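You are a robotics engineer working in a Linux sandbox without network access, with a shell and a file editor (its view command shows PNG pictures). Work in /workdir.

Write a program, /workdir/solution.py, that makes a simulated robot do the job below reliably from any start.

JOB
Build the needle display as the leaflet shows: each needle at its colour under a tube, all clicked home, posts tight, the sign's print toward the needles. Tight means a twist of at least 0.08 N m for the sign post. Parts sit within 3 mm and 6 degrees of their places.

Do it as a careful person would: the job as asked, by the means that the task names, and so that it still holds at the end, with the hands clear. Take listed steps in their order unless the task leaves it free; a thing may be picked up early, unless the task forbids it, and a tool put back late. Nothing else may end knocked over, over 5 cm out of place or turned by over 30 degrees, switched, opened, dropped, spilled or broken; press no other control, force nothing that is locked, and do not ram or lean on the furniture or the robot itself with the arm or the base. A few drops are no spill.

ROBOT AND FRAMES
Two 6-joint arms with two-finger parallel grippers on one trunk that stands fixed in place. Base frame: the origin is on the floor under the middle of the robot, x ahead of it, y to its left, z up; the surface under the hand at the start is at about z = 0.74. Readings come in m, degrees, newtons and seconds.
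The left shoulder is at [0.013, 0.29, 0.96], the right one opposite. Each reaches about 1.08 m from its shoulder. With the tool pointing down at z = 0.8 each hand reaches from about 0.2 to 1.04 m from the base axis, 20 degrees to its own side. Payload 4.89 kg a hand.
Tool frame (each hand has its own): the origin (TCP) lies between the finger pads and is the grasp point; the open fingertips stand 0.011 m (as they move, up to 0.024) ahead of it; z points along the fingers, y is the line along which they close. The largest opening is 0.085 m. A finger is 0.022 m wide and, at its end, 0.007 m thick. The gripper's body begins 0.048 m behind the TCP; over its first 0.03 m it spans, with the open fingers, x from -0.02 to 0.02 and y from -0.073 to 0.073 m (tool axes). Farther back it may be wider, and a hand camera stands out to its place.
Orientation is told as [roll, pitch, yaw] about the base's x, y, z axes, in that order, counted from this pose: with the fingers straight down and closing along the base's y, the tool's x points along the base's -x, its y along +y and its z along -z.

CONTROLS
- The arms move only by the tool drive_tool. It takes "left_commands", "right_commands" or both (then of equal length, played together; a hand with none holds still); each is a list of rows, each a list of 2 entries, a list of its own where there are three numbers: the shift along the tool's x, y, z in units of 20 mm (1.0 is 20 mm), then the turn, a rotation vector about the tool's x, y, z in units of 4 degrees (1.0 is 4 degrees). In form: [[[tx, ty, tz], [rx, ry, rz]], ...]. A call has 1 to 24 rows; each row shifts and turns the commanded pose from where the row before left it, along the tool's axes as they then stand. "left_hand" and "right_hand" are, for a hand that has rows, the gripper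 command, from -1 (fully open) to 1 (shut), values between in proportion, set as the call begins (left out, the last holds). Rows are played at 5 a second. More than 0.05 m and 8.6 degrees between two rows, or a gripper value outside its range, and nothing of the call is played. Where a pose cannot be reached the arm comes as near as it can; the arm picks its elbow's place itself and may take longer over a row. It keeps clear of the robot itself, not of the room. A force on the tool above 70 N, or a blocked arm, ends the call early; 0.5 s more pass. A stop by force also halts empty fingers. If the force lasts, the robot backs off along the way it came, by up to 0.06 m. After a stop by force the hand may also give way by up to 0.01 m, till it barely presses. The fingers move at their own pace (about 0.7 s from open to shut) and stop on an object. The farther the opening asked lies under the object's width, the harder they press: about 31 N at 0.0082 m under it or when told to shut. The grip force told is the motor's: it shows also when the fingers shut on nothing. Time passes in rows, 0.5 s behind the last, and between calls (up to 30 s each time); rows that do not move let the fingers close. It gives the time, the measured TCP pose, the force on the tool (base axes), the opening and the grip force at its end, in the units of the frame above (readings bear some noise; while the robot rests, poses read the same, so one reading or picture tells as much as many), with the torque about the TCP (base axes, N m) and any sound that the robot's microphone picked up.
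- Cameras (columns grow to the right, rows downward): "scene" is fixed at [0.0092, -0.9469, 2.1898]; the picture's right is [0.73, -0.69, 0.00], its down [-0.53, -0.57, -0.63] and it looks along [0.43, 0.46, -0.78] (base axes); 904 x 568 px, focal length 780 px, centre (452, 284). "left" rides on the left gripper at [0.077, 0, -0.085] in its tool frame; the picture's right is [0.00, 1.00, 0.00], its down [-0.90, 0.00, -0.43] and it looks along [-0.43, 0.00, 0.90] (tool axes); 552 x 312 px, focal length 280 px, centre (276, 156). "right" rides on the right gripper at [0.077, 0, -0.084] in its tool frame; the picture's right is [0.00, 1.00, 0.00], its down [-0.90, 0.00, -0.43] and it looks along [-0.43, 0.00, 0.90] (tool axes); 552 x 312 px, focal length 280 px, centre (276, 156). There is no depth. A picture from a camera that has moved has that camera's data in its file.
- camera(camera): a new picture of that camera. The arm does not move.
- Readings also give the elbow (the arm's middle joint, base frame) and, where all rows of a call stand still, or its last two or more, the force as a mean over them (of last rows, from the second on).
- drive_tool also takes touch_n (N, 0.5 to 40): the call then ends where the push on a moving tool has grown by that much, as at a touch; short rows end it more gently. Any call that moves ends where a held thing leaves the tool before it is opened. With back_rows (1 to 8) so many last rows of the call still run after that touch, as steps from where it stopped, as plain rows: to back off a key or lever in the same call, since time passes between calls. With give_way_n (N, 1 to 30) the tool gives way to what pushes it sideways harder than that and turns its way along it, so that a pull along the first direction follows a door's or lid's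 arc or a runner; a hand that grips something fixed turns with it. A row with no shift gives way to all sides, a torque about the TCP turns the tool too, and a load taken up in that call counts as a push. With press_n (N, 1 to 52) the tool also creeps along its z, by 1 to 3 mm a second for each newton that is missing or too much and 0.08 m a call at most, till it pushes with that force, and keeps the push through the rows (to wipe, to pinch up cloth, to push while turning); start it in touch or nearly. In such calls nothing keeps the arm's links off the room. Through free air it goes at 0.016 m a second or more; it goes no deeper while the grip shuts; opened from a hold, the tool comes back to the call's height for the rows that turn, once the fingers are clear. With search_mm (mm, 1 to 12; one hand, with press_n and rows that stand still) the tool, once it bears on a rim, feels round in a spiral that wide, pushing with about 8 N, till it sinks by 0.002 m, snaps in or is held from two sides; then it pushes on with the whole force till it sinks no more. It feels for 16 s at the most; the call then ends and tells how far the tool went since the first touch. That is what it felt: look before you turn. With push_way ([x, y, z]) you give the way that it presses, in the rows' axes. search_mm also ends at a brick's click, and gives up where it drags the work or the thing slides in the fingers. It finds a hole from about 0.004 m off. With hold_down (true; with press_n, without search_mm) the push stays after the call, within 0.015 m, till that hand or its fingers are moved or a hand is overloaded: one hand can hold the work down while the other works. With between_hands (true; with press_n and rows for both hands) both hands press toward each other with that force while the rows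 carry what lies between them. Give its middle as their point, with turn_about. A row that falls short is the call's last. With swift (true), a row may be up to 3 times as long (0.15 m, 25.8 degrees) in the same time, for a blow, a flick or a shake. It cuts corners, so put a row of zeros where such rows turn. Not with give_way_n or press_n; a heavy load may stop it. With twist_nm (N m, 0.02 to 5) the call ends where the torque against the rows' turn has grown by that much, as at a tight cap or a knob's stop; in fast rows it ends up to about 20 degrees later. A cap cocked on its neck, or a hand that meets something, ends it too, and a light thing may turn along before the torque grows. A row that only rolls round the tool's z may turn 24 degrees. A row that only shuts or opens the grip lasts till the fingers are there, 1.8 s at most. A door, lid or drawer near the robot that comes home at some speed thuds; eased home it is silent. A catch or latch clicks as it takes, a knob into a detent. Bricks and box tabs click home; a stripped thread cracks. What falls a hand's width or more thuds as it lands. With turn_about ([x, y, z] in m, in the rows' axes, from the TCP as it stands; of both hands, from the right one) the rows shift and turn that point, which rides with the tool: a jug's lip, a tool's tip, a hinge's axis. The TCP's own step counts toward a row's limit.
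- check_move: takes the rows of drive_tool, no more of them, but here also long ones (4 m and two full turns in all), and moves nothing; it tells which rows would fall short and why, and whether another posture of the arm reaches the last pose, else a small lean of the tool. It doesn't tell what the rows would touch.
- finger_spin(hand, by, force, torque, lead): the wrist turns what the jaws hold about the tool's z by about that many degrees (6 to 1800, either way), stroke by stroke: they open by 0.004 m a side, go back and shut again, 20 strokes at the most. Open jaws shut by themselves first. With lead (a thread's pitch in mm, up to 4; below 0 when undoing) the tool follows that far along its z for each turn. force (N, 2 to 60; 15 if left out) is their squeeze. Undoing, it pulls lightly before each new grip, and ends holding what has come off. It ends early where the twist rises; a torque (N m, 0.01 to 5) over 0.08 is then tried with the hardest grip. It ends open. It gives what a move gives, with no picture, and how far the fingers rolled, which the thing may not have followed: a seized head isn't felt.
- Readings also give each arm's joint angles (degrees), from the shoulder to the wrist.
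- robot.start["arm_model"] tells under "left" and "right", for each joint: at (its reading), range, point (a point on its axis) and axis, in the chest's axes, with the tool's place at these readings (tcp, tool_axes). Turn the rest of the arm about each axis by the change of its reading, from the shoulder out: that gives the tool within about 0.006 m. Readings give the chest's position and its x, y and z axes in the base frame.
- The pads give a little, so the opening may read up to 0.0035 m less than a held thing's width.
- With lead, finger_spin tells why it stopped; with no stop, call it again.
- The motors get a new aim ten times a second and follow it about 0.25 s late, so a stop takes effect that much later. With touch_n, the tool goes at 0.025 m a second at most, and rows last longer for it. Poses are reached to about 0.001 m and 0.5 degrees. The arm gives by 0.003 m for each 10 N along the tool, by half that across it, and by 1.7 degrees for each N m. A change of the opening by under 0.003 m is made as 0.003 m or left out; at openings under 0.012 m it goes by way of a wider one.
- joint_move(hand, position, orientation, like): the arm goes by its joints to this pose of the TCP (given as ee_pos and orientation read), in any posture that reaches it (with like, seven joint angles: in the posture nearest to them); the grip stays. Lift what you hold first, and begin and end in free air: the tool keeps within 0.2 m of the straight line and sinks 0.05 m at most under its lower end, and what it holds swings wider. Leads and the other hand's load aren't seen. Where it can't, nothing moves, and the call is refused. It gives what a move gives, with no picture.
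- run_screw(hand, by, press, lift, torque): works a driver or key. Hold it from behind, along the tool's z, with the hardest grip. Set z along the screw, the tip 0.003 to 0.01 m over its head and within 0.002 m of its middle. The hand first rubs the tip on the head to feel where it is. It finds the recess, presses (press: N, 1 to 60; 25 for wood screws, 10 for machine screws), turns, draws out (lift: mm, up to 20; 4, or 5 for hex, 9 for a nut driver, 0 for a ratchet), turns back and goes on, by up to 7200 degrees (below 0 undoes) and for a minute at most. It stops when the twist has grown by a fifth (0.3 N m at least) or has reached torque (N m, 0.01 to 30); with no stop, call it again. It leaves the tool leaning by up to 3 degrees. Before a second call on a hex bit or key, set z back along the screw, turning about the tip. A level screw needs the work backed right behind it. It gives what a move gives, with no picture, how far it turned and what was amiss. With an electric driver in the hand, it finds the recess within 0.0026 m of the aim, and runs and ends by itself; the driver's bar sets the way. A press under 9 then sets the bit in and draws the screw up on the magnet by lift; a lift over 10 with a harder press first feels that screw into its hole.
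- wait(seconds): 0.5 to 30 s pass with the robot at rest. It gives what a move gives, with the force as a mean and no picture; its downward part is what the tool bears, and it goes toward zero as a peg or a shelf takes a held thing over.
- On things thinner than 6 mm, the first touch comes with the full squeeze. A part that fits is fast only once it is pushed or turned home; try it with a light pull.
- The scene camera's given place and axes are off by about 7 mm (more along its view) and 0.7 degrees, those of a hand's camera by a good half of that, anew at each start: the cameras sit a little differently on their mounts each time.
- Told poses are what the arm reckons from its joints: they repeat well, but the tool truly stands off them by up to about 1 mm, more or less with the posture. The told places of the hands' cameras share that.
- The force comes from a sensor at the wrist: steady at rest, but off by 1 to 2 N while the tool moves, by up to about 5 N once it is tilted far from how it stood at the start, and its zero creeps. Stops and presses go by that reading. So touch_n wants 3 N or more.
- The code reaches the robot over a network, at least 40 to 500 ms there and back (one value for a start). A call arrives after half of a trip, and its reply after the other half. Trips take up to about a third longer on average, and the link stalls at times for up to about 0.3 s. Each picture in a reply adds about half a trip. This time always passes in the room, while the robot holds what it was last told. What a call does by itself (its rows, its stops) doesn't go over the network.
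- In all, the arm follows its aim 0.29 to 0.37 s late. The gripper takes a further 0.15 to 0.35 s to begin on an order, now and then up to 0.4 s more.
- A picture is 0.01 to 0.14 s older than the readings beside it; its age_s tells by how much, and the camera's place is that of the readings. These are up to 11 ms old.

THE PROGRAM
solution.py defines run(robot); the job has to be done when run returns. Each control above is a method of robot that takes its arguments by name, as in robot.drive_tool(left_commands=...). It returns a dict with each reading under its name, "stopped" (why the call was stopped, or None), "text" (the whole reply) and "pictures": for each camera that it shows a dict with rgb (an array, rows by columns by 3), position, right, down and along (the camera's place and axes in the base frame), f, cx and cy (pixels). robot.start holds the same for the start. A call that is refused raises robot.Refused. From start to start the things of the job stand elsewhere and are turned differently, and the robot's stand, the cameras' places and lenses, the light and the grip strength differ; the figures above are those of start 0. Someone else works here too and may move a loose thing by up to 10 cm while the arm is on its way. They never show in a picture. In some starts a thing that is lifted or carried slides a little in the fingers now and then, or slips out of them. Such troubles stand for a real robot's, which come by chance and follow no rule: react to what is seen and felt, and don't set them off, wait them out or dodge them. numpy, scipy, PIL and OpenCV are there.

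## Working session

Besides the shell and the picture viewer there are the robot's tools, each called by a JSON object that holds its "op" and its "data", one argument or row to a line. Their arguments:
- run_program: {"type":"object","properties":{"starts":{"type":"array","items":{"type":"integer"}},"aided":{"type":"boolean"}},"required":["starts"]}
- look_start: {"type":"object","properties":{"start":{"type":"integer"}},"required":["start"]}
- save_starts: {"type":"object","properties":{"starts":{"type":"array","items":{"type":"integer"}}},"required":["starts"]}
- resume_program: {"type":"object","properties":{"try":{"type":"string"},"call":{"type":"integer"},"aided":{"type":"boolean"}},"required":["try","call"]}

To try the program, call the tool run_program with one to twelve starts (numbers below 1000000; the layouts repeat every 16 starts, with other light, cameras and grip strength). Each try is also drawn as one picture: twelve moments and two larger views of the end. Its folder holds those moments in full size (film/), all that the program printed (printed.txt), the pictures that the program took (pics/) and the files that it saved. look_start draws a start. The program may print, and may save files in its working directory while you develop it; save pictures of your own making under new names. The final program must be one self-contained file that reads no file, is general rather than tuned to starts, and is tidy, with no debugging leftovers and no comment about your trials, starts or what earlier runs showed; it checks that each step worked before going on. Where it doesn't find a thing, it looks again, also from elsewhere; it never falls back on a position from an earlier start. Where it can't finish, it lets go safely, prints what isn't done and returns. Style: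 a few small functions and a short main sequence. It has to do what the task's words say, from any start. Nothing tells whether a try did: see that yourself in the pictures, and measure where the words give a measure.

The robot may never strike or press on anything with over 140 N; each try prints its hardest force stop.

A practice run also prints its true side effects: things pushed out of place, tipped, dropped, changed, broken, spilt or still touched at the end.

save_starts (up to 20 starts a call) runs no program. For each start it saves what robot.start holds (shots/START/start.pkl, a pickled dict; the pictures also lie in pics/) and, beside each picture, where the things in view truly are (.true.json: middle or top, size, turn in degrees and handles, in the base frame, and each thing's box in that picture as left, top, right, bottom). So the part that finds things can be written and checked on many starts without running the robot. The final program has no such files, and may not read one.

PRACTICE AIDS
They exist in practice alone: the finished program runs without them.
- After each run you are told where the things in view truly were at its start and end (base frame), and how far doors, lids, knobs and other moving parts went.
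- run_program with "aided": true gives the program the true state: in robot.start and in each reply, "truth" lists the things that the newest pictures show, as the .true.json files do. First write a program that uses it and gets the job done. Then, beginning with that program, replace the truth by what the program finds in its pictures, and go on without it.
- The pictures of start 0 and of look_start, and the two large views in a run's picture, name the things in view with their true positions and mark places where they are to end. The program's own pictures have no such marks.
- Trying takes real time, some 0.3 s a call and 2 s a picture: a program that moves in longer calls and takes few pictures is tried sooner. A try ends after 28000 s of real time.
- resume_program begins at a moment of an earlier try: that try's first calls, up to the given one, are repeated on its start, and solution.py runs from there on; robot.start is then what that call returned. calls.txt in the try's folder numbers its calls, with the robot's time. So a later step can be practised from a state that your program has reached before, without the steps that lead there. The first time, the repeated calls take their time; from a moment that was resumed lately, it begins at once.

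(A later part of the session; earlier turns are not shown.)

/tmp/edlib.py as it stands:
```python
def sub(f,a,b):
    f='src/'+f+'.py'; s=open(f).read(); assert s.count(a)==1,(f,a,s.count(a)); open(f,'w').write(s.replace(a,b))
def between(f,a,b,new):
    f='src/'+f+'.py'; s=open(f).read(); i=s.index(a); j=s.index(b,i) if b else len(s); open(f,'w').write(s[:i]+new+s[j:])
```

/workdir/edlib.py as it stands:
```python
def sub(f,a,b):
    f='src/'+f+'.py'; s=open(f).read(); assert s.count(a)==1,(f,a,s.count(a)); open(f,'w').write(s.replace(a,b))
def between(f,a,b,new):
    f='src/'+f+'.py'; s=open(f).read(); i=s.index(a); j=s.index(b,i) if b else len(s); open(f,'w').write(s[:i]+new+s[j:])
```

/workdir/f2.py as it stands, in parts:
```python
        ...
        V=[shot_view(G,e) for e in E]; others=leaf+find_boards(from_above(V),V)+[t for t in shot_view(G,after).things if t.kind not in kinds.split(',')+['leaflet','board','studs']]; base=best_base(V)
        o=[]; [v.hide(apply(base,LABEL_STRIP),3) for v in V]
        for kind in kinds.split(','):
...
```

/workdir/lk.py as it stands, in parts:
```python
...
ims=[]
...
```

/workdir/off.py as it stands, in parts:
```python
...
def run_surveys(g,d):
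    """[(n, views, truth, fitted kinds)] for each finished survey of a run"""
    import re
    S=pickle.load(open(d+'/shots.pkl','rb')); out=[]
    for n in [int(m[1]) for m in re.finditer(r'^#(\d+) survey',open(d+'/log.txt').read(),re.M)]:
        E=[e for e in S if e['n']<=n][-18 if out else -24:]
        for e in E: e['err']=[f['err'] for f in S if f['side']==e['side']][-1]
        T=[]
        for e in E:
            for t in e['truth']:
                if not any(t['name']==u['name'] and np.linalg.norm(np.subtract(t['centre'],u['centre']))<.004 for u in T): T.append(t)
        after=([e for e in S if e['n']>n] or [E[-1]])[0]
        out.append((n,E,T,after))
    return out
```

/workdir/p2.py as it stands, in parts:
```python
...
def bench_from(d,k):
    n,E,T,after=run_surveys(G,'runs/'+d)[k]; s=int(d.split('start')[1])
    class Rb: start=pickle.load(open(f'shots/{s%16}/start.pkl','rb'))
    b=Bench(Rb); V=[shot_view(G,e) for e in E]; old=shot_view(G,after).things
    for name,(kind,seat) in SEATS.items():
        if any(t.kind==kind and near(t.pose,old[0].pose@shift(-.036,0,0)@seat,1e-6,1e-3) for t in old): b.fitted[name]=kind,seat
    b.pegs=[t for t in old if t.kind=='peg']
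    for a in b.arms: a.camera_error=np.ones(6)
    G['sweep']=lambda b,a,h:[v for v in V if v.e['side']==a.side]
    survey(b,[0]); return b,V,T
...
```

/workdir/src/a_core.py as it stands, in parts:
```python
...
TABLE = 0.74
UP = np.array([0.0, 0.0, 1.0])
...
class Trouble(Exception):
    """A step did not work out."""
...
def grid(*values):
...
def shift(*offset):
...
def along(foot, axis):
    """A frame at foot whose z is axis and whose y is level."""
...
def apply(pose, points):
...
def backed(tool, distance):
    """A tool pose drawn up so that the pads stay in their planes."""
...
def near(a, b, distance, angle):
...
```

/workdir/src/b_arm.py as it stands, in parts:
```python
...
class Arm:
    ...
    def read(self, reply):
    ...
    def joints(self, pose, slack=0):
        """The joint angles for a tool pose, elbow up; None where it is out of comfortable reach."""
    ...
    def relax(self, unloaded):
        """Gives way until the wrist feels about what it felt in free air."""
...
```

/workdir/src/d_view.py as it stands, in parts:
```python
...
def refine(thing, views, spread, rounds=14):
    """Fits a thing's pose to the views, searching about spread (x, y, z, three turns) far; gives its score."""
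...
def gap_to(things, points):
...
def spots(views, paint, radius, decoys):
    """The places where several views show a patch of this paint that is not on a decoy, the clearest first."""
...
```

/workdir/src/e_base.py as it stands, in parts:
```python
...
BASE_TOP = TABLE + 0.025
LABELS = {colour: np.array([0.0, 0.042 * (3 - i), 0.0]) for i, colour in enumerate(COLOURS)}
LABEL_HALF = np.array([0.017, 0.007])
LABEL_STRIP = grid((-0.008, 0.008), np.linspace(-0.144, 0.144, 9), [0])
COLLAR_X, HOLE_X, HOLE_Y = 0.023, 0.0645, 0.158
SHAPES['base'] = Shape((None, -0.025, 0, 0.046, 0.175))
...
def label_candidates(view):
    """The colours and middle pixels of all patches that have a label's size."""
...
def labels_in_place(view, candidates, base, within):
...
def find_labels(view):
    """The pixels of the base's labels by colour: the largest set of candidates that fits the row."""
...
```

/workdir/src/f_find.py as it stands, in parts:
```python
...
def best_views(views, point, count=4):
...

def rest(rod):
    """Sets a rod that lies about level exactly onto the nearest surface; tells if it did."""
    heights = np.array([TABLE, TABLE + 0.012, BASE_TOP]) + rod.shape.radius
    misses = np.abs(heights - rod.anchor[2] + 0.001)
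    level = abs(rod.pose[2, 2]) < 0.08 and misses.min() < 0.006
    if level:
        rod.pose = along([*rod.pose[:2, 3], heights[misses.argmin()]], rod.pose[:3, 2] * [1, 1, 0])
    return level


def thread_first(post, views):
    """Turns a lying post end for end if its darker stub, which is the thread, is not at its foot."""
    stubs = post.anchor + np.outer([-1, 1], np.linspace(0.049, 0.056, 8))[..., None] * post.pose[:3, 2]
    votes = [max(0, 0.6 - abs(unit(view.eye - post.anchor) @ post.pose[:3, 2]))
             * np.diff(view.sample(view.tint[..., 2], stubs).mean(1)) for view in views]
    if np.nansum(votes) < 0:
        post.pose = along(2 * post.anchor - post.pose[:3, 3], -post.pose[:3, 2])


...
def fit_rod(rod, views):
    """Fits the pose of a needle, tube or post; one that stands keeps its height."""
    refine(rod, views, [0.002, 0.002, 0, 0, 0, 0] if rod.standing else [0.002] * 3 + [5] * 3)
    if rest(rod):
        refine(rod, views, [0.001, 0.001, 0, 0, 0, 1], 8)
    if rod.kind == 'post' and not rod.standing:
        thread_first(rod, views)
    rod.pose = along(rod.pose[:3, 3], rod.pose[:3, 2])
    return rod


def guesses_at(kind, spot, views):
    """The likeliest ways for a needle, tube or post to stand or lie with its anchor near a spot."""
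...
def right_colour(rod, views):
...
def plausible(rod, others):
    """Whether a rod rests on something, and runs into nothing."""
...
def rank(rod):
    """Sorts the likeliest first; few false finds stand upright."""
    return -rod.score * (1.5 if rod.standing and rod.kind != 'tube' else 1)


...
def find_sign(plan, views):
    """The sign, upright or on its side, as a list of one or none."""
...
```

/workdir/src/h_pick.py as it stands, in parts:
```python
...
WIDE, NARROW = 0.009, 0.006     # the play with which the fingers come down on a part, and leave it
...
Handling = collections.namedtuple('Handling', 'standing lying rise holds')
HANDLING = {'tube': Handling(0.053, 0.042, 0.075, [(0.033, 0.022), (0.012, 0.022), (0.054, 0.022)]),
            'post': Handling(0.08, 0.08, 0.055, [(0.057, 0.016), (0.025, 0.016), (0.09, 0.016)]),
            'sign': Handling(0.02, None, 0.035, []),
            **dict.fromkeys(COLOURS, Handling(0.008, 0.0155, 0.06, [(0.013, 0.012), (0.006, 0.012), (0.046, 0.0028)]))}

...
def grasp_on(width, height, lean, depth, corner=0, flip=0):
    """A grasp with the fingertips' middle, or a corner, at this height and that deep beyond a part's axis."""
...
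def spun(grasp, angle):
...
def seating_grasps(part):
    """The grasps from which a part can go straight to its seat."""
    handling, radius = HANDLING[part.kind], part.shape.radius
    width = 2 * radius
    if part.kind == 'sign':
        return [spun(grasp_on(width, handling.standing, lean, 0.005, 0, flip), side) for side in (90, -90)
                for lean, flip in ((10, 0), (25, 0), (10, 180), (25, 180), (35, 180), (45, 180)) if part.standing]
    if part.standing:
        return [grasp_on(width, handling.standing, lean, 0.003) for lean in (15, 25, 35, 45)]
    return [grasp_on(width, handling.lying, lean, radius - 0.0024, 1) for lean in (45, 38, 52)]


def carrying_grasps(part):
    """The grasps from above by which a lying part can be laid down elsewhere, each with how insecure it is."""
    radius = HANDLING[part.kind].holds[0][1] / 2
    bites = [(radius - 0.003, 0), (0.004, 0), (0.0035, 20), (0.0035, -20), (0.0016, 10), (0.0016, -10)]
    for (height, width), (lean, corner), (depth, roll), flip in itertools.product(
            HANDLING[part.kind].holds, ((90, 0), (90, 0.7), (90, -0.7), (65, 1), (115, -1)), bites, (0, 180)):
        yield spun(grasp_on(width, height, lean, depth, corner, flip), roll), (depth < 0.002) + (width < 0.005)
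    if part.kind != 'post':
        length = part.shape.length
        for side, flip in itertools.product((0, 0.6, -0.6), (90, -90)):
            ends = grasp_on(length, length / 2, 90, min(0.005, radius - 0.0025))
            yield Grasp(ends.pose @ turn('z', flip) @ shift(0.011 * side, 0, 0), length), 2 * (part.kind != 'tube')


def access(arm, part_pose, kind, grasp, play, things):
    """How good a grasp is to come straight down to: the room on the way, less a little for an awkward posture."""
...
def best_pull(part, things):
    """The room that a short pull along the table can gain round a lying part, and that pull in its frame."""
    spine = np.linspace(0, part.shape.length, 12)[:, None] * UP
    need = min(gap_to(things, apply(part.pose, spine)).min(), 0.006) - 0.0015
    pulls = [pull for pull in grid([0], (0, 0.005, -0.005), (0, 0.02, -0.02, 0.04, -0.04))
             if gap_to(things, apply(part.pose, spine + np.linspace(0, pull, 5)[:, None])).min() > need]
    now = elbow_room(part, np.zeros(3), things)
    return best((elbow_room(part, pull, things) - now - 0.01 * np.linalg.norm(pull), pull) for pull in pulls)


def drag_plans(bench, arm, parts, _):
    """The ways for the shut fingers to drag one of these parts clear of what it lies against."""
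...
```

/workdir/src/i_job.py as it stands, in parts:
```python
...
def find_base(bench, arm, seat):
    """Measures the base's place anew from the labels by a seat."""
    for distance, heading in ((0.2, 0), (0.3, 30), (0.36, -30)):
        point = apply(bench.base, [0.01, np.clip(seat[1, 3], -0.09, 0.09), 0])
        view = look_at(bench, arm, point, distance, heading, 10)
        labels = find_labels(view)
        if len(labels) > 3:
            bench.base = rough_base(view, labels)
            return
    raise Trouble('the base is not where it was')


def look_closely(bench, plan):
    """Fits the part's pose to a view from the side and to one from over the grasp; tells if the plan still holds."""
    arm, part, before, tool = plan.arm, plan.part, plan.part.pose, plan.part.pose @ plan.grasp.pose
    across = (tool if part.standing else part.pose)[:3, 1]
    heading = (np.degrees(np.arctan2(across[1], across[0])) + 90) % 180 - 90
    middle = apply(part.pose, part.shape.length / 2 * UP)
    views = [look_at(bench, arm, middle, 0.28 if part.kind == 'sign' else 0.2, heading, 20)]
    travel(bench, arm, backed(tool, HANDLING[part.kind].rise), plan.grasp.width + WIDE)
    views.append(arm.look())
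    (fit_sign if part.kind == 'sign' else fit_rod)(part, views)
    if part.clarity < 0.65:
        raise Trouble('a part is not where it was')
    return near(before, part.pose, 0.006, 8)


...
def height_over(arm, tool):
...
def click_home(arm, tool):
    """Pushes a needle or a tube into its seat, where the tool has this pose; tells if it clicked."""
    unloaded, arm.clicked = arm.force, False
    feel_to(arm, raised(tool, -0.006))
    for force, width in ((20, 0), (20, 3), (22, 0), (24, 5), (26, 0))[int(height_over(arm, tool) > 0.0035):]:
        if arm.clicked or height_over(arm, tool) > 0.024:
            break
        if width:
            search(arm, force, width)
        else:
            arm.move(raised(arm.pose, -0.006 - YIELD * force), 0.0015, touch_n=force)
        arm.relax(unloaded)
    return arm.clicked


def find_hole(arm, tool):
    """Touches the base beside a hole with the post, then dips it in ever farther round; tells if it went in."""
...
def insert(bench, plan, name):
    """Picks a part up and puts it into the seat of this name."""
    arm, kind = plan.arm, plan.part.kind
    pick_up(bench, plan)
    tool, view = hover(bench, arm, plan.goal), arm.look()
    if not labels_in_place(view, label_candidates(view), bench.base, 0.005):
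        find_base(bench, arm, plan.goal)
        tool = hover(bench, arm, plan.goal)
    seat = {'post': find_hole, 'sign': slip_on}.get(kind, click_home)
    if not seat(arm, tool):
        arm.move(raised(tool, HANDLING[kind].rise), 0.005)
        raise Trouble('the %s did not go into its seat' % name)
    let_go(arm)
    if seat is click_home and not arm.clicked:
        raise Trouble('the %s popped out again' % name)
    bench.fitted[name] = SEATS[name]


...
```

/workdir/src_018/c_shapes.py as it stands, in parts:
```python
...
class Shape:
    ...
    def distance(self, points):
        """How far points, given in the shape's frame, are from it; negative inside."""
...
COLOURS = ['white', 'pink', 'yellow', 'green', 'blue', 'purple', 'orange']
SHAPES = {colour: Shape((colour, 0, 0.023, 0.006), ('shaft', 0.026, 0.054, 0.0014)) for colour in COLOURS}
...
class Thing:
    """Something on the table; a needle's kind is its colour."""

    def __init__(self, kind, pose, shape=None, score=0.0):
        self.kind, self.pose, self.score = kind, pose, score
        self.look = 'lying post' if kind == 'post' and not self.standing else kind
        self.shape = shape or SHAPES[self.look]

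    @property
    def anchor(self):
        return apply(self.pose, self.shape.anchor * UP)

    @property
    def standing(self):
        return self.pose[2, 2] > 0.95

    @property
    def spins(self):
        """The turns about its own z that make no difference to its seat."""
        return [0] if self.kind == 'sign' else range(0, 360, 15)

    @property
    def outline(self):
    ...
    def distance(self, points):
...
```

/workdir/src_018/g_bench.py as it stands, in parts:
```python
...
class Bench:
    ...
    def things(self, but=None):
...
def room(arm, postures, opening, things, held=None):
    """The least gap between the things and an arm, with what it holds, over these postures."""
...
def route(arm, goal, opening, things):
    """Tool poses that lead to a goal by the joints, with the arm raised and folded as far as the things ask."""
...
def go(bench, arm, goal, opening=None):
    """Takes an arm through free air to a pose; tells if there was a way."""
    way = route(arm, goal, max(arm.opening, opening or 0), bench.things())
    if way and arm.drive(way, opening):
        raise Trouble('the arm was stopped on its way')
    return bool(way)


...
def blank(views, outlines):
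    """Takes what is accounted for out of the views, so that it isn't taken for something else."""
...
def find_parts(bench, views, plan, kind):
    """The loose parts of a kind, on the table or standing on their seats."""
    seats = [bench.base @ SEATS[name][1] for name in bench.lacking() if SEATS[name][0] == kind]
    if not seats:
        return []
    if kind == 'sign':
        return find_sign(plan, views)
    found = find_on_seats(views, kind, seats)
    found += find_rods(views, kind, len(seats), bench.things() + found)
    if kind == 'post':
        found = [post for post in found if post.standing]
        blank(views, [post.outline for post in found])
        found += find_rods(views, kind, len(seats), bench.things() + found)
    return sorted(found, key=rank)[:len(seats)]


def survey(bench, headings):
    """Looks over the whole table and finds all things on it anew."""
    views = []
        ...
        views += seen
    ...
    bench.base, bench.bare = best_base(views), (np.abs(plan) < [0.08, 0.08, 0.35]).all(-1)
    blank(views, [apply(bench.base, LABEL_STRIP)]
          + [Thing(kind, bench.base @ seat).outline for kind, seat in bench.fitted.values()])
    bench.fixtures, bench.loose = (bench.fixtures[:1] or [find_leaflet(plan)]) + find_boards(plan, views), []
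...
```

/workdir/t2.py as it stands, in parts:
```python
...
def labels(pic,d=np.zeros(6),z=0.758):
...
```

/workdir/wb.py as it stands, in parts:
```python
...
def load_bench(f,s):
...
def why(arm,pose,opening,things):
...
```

View /workdir/view/w.png

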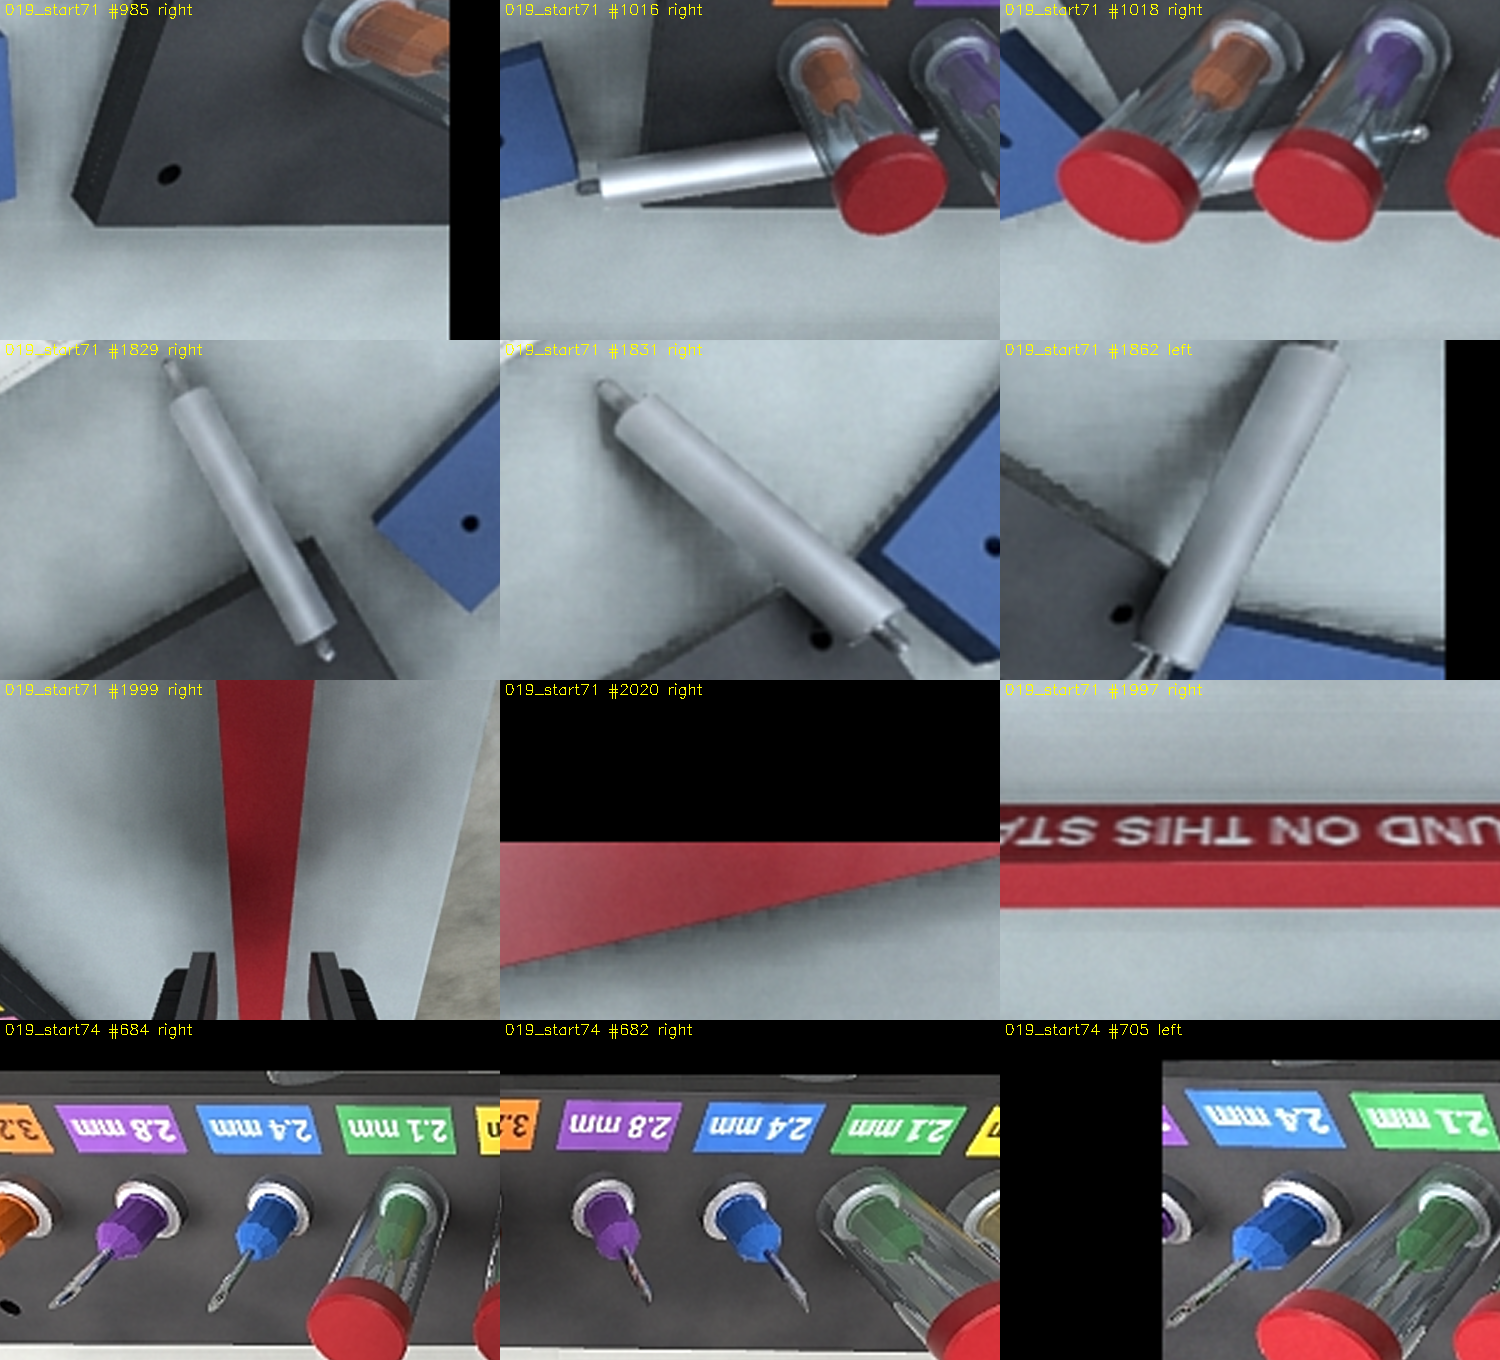

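```bash
cd /workdir && export OMP_NUM_THREADS=1 && cat > /tmp/ed9.py <<'E'
import sys; sys.path.insert(0,'/workdir')
from edlib import *
sub('g_bench',"route(arm, goal, max(arm.opening, opening or 0), bench.things())","route(arm, goal, opening or arm.opening, bench.things())")
# labels: blank only those that are seen whole
sub('e_base',"LABEL_STRIP = grid((-0.008, 0.008), np.linspace(-0.144, 0.144, 9), [0])\n","LABEL_CORNERS = grid((-0.008, 0.008), (-0.018, 0.018), [0])\n")
sub('g_bench',"""    blank(views, [apply(bench.base, LABEL_STRIP)]
""","""    uncovered = [colour for view in views for colour in find_labels(view)]
    blank(views, [apply(bench.base, LABELS[colour] + LABEL_CORNERS) for colour in set(uncovered)]
""")
sub('f_find',"""    \"\"\"Sorts the likeliest first; few false finds stand upright.\"\"\"
    return -rod.score * (1.5 if rod.standing and rod.kind != 'tube' else 1)
""","""    \"\"\"Sorts the likeliest first; few false finds stand upright on a board.\"\"\"
    return -rod.score * (1.5 if rod.standing and rod.kind != 'tube' and rod.pose[2, 3] > TABLE + 0.002 else 1)
""")
sub('c_shapes',"""    @property
    def spins(self):""","""    @property
    def on_table(self):
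        return self.outline[:, 2].max() < TABLE + 2 * self.shape.radius + 0.003

    @property
    def spins(self):""")
sub('f_find',"    if rod.kind == 'post' and not rod.standing:\n","    if rod.kind == 'post' and rod.on_table:\n")
sub('h_pick',"Handling(0.08, 0.08, 0.055,","Handling(0.08, 0.04, 0.055,")
sub('h_pick',"[(0.013, 0.012), (0.006, 0.012), (0.046, 0.0028)]","[(0.013, 0.012), (0.006, 0.012)]")
sub('h_pick',"""    return [grasp_on(width, handling.lying, lean, radius - 0.0024, 1) for lean in (45, 38, 52)]
""","""    return [grasp_on(width, handling.lying, lean, radius - 0.0024, 1) for lean in (45, 38, 52)
            if part.on_table or part.kind == 'tube']
""")
between('h_pick',"    bites = [(radius","    if part.kind != 'post':","""    stances = [*grid([90], (0, 0.7, -0.7, 1.15, -1.15)), (65, 1), (115, -1), (45, 1), (135, -1)]
    bites = [(radius - 0.003, 0), (0.004, 0), *grid([0.0035], (20, -20)), *grid([0.0016], (10, -10, 35, -35))]
    for (height, width), (lean, corner), (depth, roll), flip in itertools.product(
            HANDLING[part.kind].holds, stances, bites, (0, 180)):
        risk = (depth < 0.002) + (abs(roll) > 30) + (abs(corner) > 1) + (abs(lean - 90) > 30)
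        yield spun(grasp_on(width, height, lean, depth, corner, flip), roll), risk
""")
sub('h_pick',"grid([0], (0, 0.005, -0.005), (0,","grid([0], (0, 0.005, -0.005, 0.01, -0.01), (0,")
sub('i_job',"""    if part.clarity < 0.65:
        raise Trouble('a part is not where it was')
    return near(before, part.pose, 0.006, 8)
""","""    if part.clarity < (0.65 if part.standing else 1):
        raise Trouble('a part is not where it was')
    return (near(before, part.pose, 0.012, 12)
            and access(arm, part.pose, part.kind, plan.grasp, WIDE, bench.things(part)) > min(0, plan.merit) - 0.002)
""")
sub('i_job',"""    if not labels_in_place(view, label_candidates(view), bench.base, 0.005):
""","""    labels = find_labels(view)
    if labels and not labels_in_place(view, labels.items(), bench.base, 0.005):
""")
sub('i_job',"""            arm.relax(unloaded)
            return True
    return False
""","""            arm.relax(unloaded)
            return True
        top += np.clip(height_over(arm, spot), -0.0003, 0.0003)
    return False
""")
E
python3 /tmp/ed9.py; sed -i 's/ \[v.hide(apply(base,LABEL_STRIP),3) for v in V\]/ pass/' f2.py; python3 - <<'E'
s=open('/workdir/off.py').read()
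s=s.replace("E=[e for e in S if e['n']<=n][-18 if out else -24:]","E=[e for e in S if e['n']<=n][-(36 if out and n-prev[n]>80 else 18 if out else 24):]")
s=s.replace("    for n in [int(m[1])","    L=open(d+'/log.txt').read(); prev={}\n    for m in re.finditer(r'^#(\\d+) survey',L,re.M): prev[int(m[1])]=max([0]+[int(x) for x in re.findall(r'!! #(\\d+)',L[:m.start()])])\n    for n in [int(m[1])")
open('/workdir/off.py','w').write(s)
E
(python3 p2.py 019_start68:1:0 019_start68:2:0 019_start68:5:0 019_start68:6:0 019_start68:7:0 019_start74:2:0 019_start75:1:0 019_start71:5:0 > /tmp/a.txt 2>&1 & python3 p2.py 019_start72:1:0 019_start72:4:0 019_start72:5:0 019_start75:3:23 019_start75:4:3  019_start71:7:3 019_start71:8:3 > /tmp/b.txt 2>&1; wait); cat /tmp/a.txt /tmp/b.txt | cut -c1-220 | grep -v 'insert l m7.. w12 tilt15'
```

```text
019_start68 1 27s si76 tu64 tu61 tu59 tu58 tu57 tu55 tu51 po77 po75 pi41 wh58 [('pink', array([0.586, 0.493, 0.749]))]
   pink needle lay_down l m4.0 w12 tilt33 9s
   pink needle insert l m7.3 w12 tilt52 1s
019_start68 2 37s si72 tu65 tu63 tu63 tu60 tu56 tu55 tu41 po61 po53 pi22 wh43 []
   pink needle insert l m5.4 w12 tilt35 2s
019_start68 5 21s si72 tu67 tu65 tu61 tu59 tu57 tu57 tu42 po72 po68 pi39 [('pink', array([0.805, 0.046, 0.771]))]
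   pink needle drag l m-1.3 w0 tilt10 12s
   pink needle lay_down l m4.0 w12 tilt10 8s
   pink needle insert l m7.2 w12 tilt45 1s
019_start68 6 29s si67 tu67 tu62 tu60 tu59 tu58 tu56 tu46 po48 po45 pi35 [('pink', array([0.813, 0.022, 0.775]))]
   pink needle lay_down l m2.9 w12 tilt33 7s
   pink needle insert l m7.3 w12 tilt52 1s
019_start68 7 19s si77 tu63 tu62 tu61 tu58 tu58 tu55 tu55 po77 po75 pi25 []
019_start74 2 43s si68 tu66 tu64 tu64 tu62 tu60 tu59 tu48 po59 po51 or61 pu53 bl48 gr46 ye53 pi51 wh49 [('orange', array([ 0.826, -0.206,  0.771]))]
   orange needle lay_down r m2.7 w12 tilt45 6s
   orange needle insert r m6.2 w12 tilt45 1s
   purple needle insert l m7.0 w12 tilt25 2s
019_start75 1 33s si72 tu70 tu67 tu64 tu64 tu62 tu57 tu56 po74 po72 gr52 ye61 pi51 wh57 []
   !! no part for the blue needle is to be seen, or to be got at
019_start71 5 23s si78 tu69 tu65 tu64 tu64 tu61 po71 po63 []
019_start72 1 36s si69 tu69 tu65 tu65 tu65 tu64 tu61 tu57 po78 po73 or49 pu50 bl39 gr59 ye69 pi56 wh64 [('orange', array([1.005, 0.042, 0.748]))]
   purple needle insert l m7.0 w12 tilt25 5s
   !! no part for the orange needle is to be seen, or to be got at
019_start72 4 25s si69 tu68 tu66 tu65 tu64 tu63 tu62 tu58 po77 po73 or46 [('orange', array([1.004, 0.042, 0.749]))]
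   !! no part for the orange needle is to be seen, or to be got at
019_start72 5 32s si60 tu68 tu65 tu64 tu63 tu62 tu61 tu51 po61 po51 or40 [('orange', array([1.006, 0.043, 0.746]))]
   orange needle lay_down r m1.9 w12 tilt45 2s
   orange needle insert r m6.8 w12 tilt45 1s
019_start75 3 16s si73 po74 po44 [('post', array([0.931, 0.129, 0.748]))]
   left post insert r m7.2 w16 tilt25 1s
   !! no part for the right post is to be seen, or to be got at
019_start75 4 16s si71 po41 [('post', array([0.93 , 0.128, 0.748]))]
   !! no part for the right post is to be seen, or to be got at
019_start71 7 15s si78 po39 [('post', array([ 0.871, -0.191,  0.773]))]
   right post lay_down r m4.1 w16 tilt0 10s
   right post insert r m6.2 w16 tilt38 0s
019_start71 8 16s si70 po33 [('post', array([ 0.869, -0.197,  0.773]))]
   right post lay_down r m4.1 w16 tilt0 7s
   right post insert r m6.2 w16 tilt38 0s
```

```bash
cd /workdir && export OMP_NUM_THREADS=1 && python3 - <<'E'
import sys; sys.path.insert(0,'/workdir')
from edlib import *
sub('g_bench',"""    uncovered = [colour for view in views for colour in find_labels(view)]
    blank(views, [apply(bench.base, LABELS[colour] + LABEL_CORNERS) for colour in set(uncovered)]
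""","""    uncovered = {colour for view in views for colour in find_labels(view)}
    blank(views, [apply(bench.base, LABELS[colour] + LABEL_CORNERS) for colour in uncovered]
""")
sub('g_bench',"""        return find_sign(plan, views)
""","""        return find_sign(plan, views)
    if kind in COLOURS:
        blank(views, [apply(bench.base, LABELS[kind] + LABEL_CORNERS)])
""")
E
cat > t16.py <<'E'
from p2 import *
from wb import why
def dbg(d,k,kind,truth):
    b,V,T=bench_from(d,k); others=[t for t in b.things() if t.kind!=kind]; truth=np.array(truth)/1000
    print(d,k,[(t['centre'],t['yaw'],t['tilt']) for t in T if kind in t['name']])
    shape=SHAPES[kind]; P=spots(V,kind,shape.radius,[t for t in others if t.kind in('leaflet','sign')]); P=P[gap_to([t for t in others if t.kind!='studs'],P)>.003]
    print(len(P),[(i,p) for i,p in enumerate(P) if np.linalg.norm(p-truth)<.025])
    for i,p in enumerate(P[:10]):
        for r in guesses_at(kind,p,V):
            s=r.score
            if r.clarity>.33:
                fit_rod(r,best_views(V,r.anchor))
                if r.score>.25 or np.linalg.norm(p-truth)<.025: print('  ',i,'%.2f %.2f'%(s,r.score),r.anchor,r.pose[:3,2],right_colour(r,V),plausible(r,others))
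dbg('019_start75',1,'blue',(858,-20,771)); dbg('019_start68',1,'pink',(823,46,771))
E
python3 t16.py; python3 lk.py 019_start75:156:858,-20,771 019_start68:217:823,46,771 019_start68:217:586,493,749
```

```text
019_start75 1 [([0.873, -0.011, 0.77], -62.0, 91)]
103 [(0, array([ 0.862, -0.018,  0.77 ]))]
   0 0.18 0.19 [ 0.851 -0.016  0.776] [0. 0. 1.] True True
   0 0.23 0.19 [ 0.863 -0.018  0.763] [0. 0. 1.] True False
   0 0.61 0.64 [ 0.859 -0.02   0.77 ] [ 0.894  0.378 -0.241] True False
   0 0.50 0.47 [ 0.859 -0.019  0.771] [-0.835 -0.55   0.   ] True False
   4 0.23 0.33 [ 0.995 -0.342  0.747] [-0.359  0.922 -0.148] False False
   4 0.20 0.30 [ 0.991 -0.341  0.751] [ 0.439 -0.864 -0.246] False False
019_start68 1 [([0.811, 0.033, 0.77], -37.0, 91)]
36 [(0, array([0.825, 0.051, 0.772]))]
   0 0.21 0.24 [0.82  0.046 0.776] [0. 0. 1.] True True
   0 0.34 0.32 [0.826 0.053 0.763] [0. 0. 1.] True False
   0 0.42 0.38 [0.823 0.047 0.772] [0.095 0.989 0.111] True True
   0 0.35 0.29 [0.822 0.049 0.773] [ 0.244 -0.965  0.093] True True
   1 0.21 0.33 [ 0.816 -0.479  0.758] [0.316 0.949 0.   ] True False
   4 0.33 0.33 [0.582 0.402 0.773] [-0.063  0.994 -0.085] False False
   4 0.38 0.36 [0.581 0.4   0.777] [-0.134 -0.973  0.189] False False
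   5 0.44 0.41 [0.586 0.493 0.749] [-0.024  0.991 -0.135] True True
   5 0.33 0.31 [0.583 0.482 0.746] [ 0.092 -0.996  0.   ] False True
   6 0.40 0.37 [0.587 0.373 0.746] [-0.059 -0.998  0.   ] False True
   6 0.37 0.31 [0.586 0.388 0.752] [-0.037  0.995 -0.096] False False
   7 0.36 0.31 [0.587 0.443 0.746] [-0.028 -1.     0.   ] False True
   9 0.39 0.35 [0.584 0.449 0.758] [-0.063 -0.998  0.   ] False False
   9 0.30 0.31 [0.585 0.426 0.755] [-0.037  0.991 -0.126] False False
```

View /workdir/view/w.png

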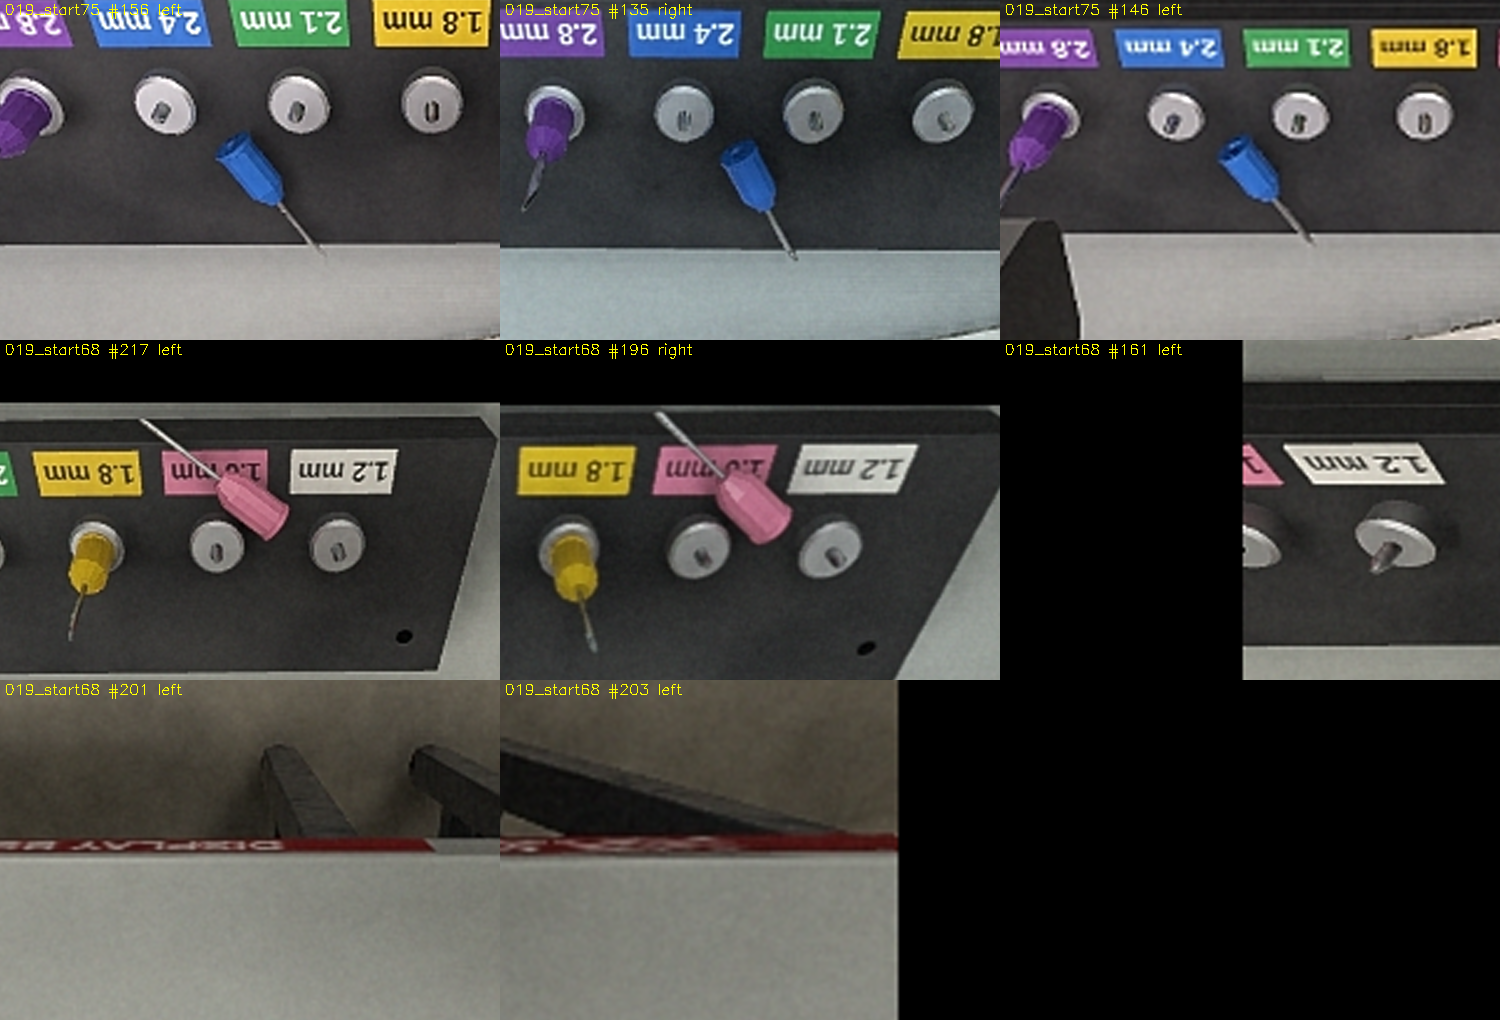

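```bash
cd /workdir && export OMP_NUM_THREADS=1 && python3 - <<'E'
import sys; sys.path.insert(0,'/workdir')
from edlib import *
between('f_find','def rest(rod)','def thread_first','''def levelled(rod, views):
    """A lying rod fitted as if it lay level on the nearest surface."""
    heights = np.array([TABLE, TABLE + 0.012, BASE_TOP]) + rod.shape.radius
    anchor = [*rod.anchor[:2], heights[np.abs(heights - rod.anchor[2] + 0.001).argmin()]]
    level = Thing(rod.kind, along(anchor, rod.pose[:3, 2] * [1, 1, 0]) @ shift(-rod.shape.anchor * UP))
    refine(level, views, [0.001, 0.001, 0, 0, 0, 1.5], 8)
    return level


''')
sub('f_find',"""    if rest(rod):
        refine(rod, views, [0.001, 0.001, 0, 0, 0, 1], 8)
""","""    if not rod.standing:
        level = levelled(rod, views)
        if near(level.pose, rod.pose, 0.008, 4.5) or rod.kind != 'tube' and level.score > 0.85 * rod.score:
            rod.pose, rod.score = level.pose, level.score
""")
E
cat > t17.py <<'E'
from p2 import *
from wb import why
def dump(d,k):
    b,V,T=bench_from(d,k); pickle.dump(([(t.kind,t.pose,t.shape.pieces) for t in b.fixtures],[(t.kind,t.pose) for t in b.loose],[(t.kind,t.pose) for t in b.pegs],b.base,b.bare,b.fitted),open('view/b_%s_%d.pkl'%(d,k),'wb'))
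    print(d,k,[(t.kind,'%.2f'%t.score,t.anchor,t.pose[:3,2]) for t in b.loose if not t.standing and t.kind!='tube'],b.fixtures[0].pose[:3,3],b.fixtures[0].pose[:3,1])
for a in sys.argv[1:]: d,k=a.split(':'); dump(d,int(k))
E
(python3 t17.py 019_start72:4 019_start75:1 019_start68:2 019_start68:5 > /tmp/a.txt 2>&1 & python3 t17.py 019_start75:4 019_start71:7 019_start72:1 019_start74:2 019_start68:1 > /tmp/b.txt 2>&1; wait); cat /tmp/a.txt /tmp/b.txt
```

```text
019_start72 4 [('orange', '0.42', array([1.007, 0.042, 0.746]), array([0.717, 0.697, 0.   ]))] [ 1.085 -0.126  0.734] [-0.122  0.993  0.   ]
019_start75 1 [] [0.979 0.062 0.734] [-0.276  0.961  0.   ]
019_start68 2 [('pink', '0.57', array([0.822, 0.046, 0.771]), array([-0.642, -0.767,  0.   ]))] [0.996 0.009 0.734] [-0.276  0.961  0.   ]
019_start68 5 [] [0.994 0.009 0.734] [-0.276  0.961  0.   ]
019_start75 4 [('post', '0.40', array([0.931, 0.127, 0.748]), array([-0.34,  0.94,  0.  ]))] [0.969 0.017 0.734] [-0.017  1.     0.   ]
019_start71 7 [('post', '0.39', array([ 0.871, -0.195,  0.773]), array([-0.159,  0.987,  0.   ]))] [ 1.014 -0.13   0.734] [-0.035  0.999  0.   ]
019_start72 1 [('orange', '0.44', array([1.007, 0.042, 0.746]), array([0.735, 0.678, 0.   ]))] [ 1.082 -0.126  0.734] [-0.122  0.993  0.   ]
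019_start74 2 [('orange', '0.61', array([ 0.826, -0.206,  0.771]), array([-0.347,  0.938,  0.   ]))] [ 1.003 -0.094  0.734] [-0.225  0.974  0.   ]
019_start68 1 [('pink', '0.40', array([0.587, 0.492, 0.746]), array([-0.061,  0.998,  0.   ]))] [0.996 0.009 0.734] [-0.259  0.966  0.   ]
```

```bash
cd /workdir && export OMP_NUM_THREADS=1 && sed -i 's/level.score > 0.85 \* rod.score/level.score > 0.75 * rod.score/' src/f_find.py && sed -i "s/    b.pegs=\[t for t in old if t.kind=='peg'\]/    b.pegs=[t for t in old if t.kind=='peg']; b.fixtures=[t for t in shot_view(G,run_surveys(G,'runs\/'+d)[0][3]).things if t.kind=='leaflet']/" p2.py && (python3 t17.py 019_start72:4 019_start75:1 > /tmp/a.txt 2>&1 & python3 t17.py 019_start75:4 > /tmp/b.txt 2>&1; wait); cat /tmp/a.txt /tmp/b.txt; cat > t18.py <<'E'
from wb import *
import collections
def diag(f,s,kind):
    b=load_bench(f,s); p=[t for t in b.loose if t.kind==kind][0]; th=b.things(p); print(f,p.anchor,'leaflet gap',b.fixtures[0].distance(p.outline).min())
    for arm in b.arms:
        R=[]
        for g,risk in carrying_grasps(p):
            pose=p.pose@g.pose; a=arm.joints(pose)
            if a is not None: R.append((min(room(arm,[arm.joints(backed(pose,z))],g.width+WIDE,th) for z in (0,.03,.064)),room(arm,[a],g.width+WIDE,th),risk,g))
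        R.sort(key=lambda r:-r[0]); print(arm.side,len(R))
        for m,m0,risk,g in R[:3]: pose=p.pose@g.pose; print('   %.1f %.1f'%(1000*m,1000*m0),risk,pose[:3,2],why(arm,pose,g.width+WIDE,th),'|',why(arm,backed(pose,.064),g.width+WIDE,th))
        print('  pull',best_pull(p,th),sorted(round(1000*q.merit,1) for q in drag_plans(b,arm,[p],None))[-3:])
diag('view/b_019_start72_4.pkl',72,'orange'); diag('view/b_019_start75_4.pkl',75,'post')
E
python3 t18.py
```

```text
019_start72 4 [('orange', '0.42', array([1.007, 0.042, 0.746]), array([0.718, 0.696, 0.   ]))] [ 1.085 -0.126  0.734] [-0.122  0.993  0.   ]
019_start75 1 [('blue', '0.53', array([ 0.859, -0.02 ,  0.771]), array([0.878, 0.48 , 0.   ]))] [0.987 0.061 0.734] [-0.276  0.961  0.   ]
019_start75 4 [('post', '0.40', array([0.931, 0.127, 0.748]), array([-0.34,  0.94,  0.  ]))] [0.987 0.061 0.734] [-0.276  0.961  0.   ]
view/b_019_start72_4.pkl [1.007 0.042 0.746] leaflet gap 0.0051379876296540755
left 32
   -3.1 -3.1 False [ 0.519  0.072 -0.852] table -3 [0.011, 0.017, 0.023, 0.0] yellow -1 [0.081, 0.0, -0.1, 0.024] green 12 [0.081, 0.0, -0.1, 0.024] | yellow 30 [0.081, 0.0, -0.1, 0.024] white 36 [0.007, 0.051, -0.064, 0.012] pink 41 [0.081, 0.0, -0.1, 0.024]
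   -3.1 -3.1 False [ 0.519  0.072 -0.852] table -3 [-0.011, -0.017, 0.023, 0.0] base 12 [-0.007, -0.032, -0.032, 0.012] leaflet 17 [0.011, 0.017, 0.023, 0.0] | white 36 [-0.007, -0.051, -0.064, 0.012] base 46 [-0.011, -0.024, 0.017, 0.0] pink 47 [-0.043, 0.0, -0.095, 0.024]
   -3.1 -3.1 False [ 0.519  0.072 -0.852] table -3 [0.011, 0.017, 0.023, 0.0] yellow -2 [0.081, 0.0, -0.1, 0.024] green 5 [0.081, 0.0, -0.1, 0.024] | yellow 30 [0.081, 0.0, -0.1, 0.024] white 32 [0.007, 0.051, -0.064, 0.012] green 43 [0.081, 0.0, -0.1, 0.024]
  pull (np.float64(0.0), array([0., 0., 0.])) []
right 22
   3.2 3.2 1 [ 0.508  0.492 -0.707] table 3 [-0.011, -0.01, 0.023, 0.0] green 12 [-0.043, 0.0, -0.115, 0.024] base 14 [-0.007, -0.032, -0.032, 0.012] | leaflet 39 [0.011, 0.017, 0.023, 0.0] green 40 [-0.043, 0.0, -0.095, 0.024] yellow 42 [-0.043, 0.0, -0.095, 0.024]
   3.2 3.2 1 [ 0.508  0.492 -0.707] table 3 [-0.011, 0.01, 0.023, 0.0] green 6 [-0.043, 0.0, -0.115, 0.024] base 11 [-0.007, -0.032, -0.032, 0.012] | green 35 [-0.043, 0.0, -0.095, 0.024] yellow 41 [-0.043, 0.0, -0.095, 0.024] leaflet 44 [0.011, 0.017, 0.023, 0.0]
   2.2 2.2 1 [ 0.508  0.492 -0.707] table 2 [-0.011, -0.01, 0.023, 0.0] green 12 [-0.043, 0.0, -0.115, 0.024] base 13 [-0.007, -0.032, -0.032, 0.012] | leaflet 39 [0.011, 0.017, 0.023, 0.0] green 39 [-0.043, 0.0, -0.095, 0.024] yellow 42 [-0.043, 0.0, -0.095, 0.024]
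  pull (np.float64(0.0), array([0., 0., 0.])) []
view/b_019_start75_4.pkl [0.931 0.127 0.748] leaflet gap 0.00721815952456719
left 208
   -3.8 -3.8 False [ 0.322  0.116 -0.94 ] leaflet -4 [0.011, -0.026, 0.017, 0.0] table -2 [-0.011, 0.02, 0.023, 0.0] base 5 [-0.011, 0.036, -0.017, 0.0] | tube 12 [-0.007, 0.04, -0.043, 0.012] tube 14 [0.007, 0.046, -0.054, 0.012] pink 29 [-0.007, 0.04, -0.043, 0.012]
   -4.1 -4.1 True [ 0.322  0.116 -0.94 ] leaflet -4 [0.011, -0.026, 0.017, 0.0] table -2 [-0.011, 0.02, 0.023, 0.0] base 6 [-0.011, 0.036, -0.017, 0.0] | tube 14 [0.007, 0.046, -0.054, 0.012] tube 15 [-0.007, 0.04, -0.043, 0.012] yellow 32 [0.007, 0.046, -0.054, 0.012]
   -4.5 -4.5 True [ 0.163  0.059 -0.985] leaflet -4 [0.011, -0.026, 0.017, 0.0] post -3 [-0.043, 0.0, -0.095, 0.024] table 3 [-0.011, 0.02, 0.023, 0.0] | leaflet 26 [0.011, -0.026, 0.017, 0.0] post 27 [-0.043, 0.0, -0.095, 0.024] tube 28 [-0.007, 0.04, -0.043, 0.012]
  pull (np.float64(0.005573159125334493), array([0.  , 0.01, 0.02])) [-inf, -inf, -inf]
right 42
   -15.2 -8.6 True [ 0.345  0.574 -0.742] tube -9 [0.0, 0.0, -0.11, 0.044] base -8 [0.011, 0.039, -0.021, 0.0] tube -7 [-0.007, 0.058, -0.075, 0.012] | tube -15 [-0.007, 0.034, -0.032, 0.012] tube -7 [0.007, 0.052, -0.064, 0.012] pink -6 [-0.007, 0.034, -0.032, 0.012]
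   -15.2 -8.6 True [ 0.345  0.574 -0.742] tube -9 [0.0, 0.0, -0.11, 0.044] base -8 [-0.011, -0.039, -0.021, 0.0] tube -7 [0.007, -0.058, -0.075, 0.012] | tube -15 [0.007, -0.034, -0.032, 0.012] tube -7 [-0.007, -0.052, -0.064, 0.012] pink -6 [0.007, -0.034, -0.032, 0.012]
   -15.8 -15.8 True [ 0.539  0.195 -0.819] tube -16 [0.0, 0.0, -0.11, 0.044] tube -8 [0.0, 0.0, -0.11, 0.044] tube -7 [-0.043, 0.0, -0.095, 0.024] | tube -14 [0.007, 0.046, -0.054, 0.012] tube -8 [-0.007, 0.04, -0.043, 0.012] yellow 1 [0.007, 0.046, -0.054, 0.012]
  pull (np.float64(0.005573159125334493), array([0.  , 0.01, 0.02])) [-inf, -inf, -inf]
```

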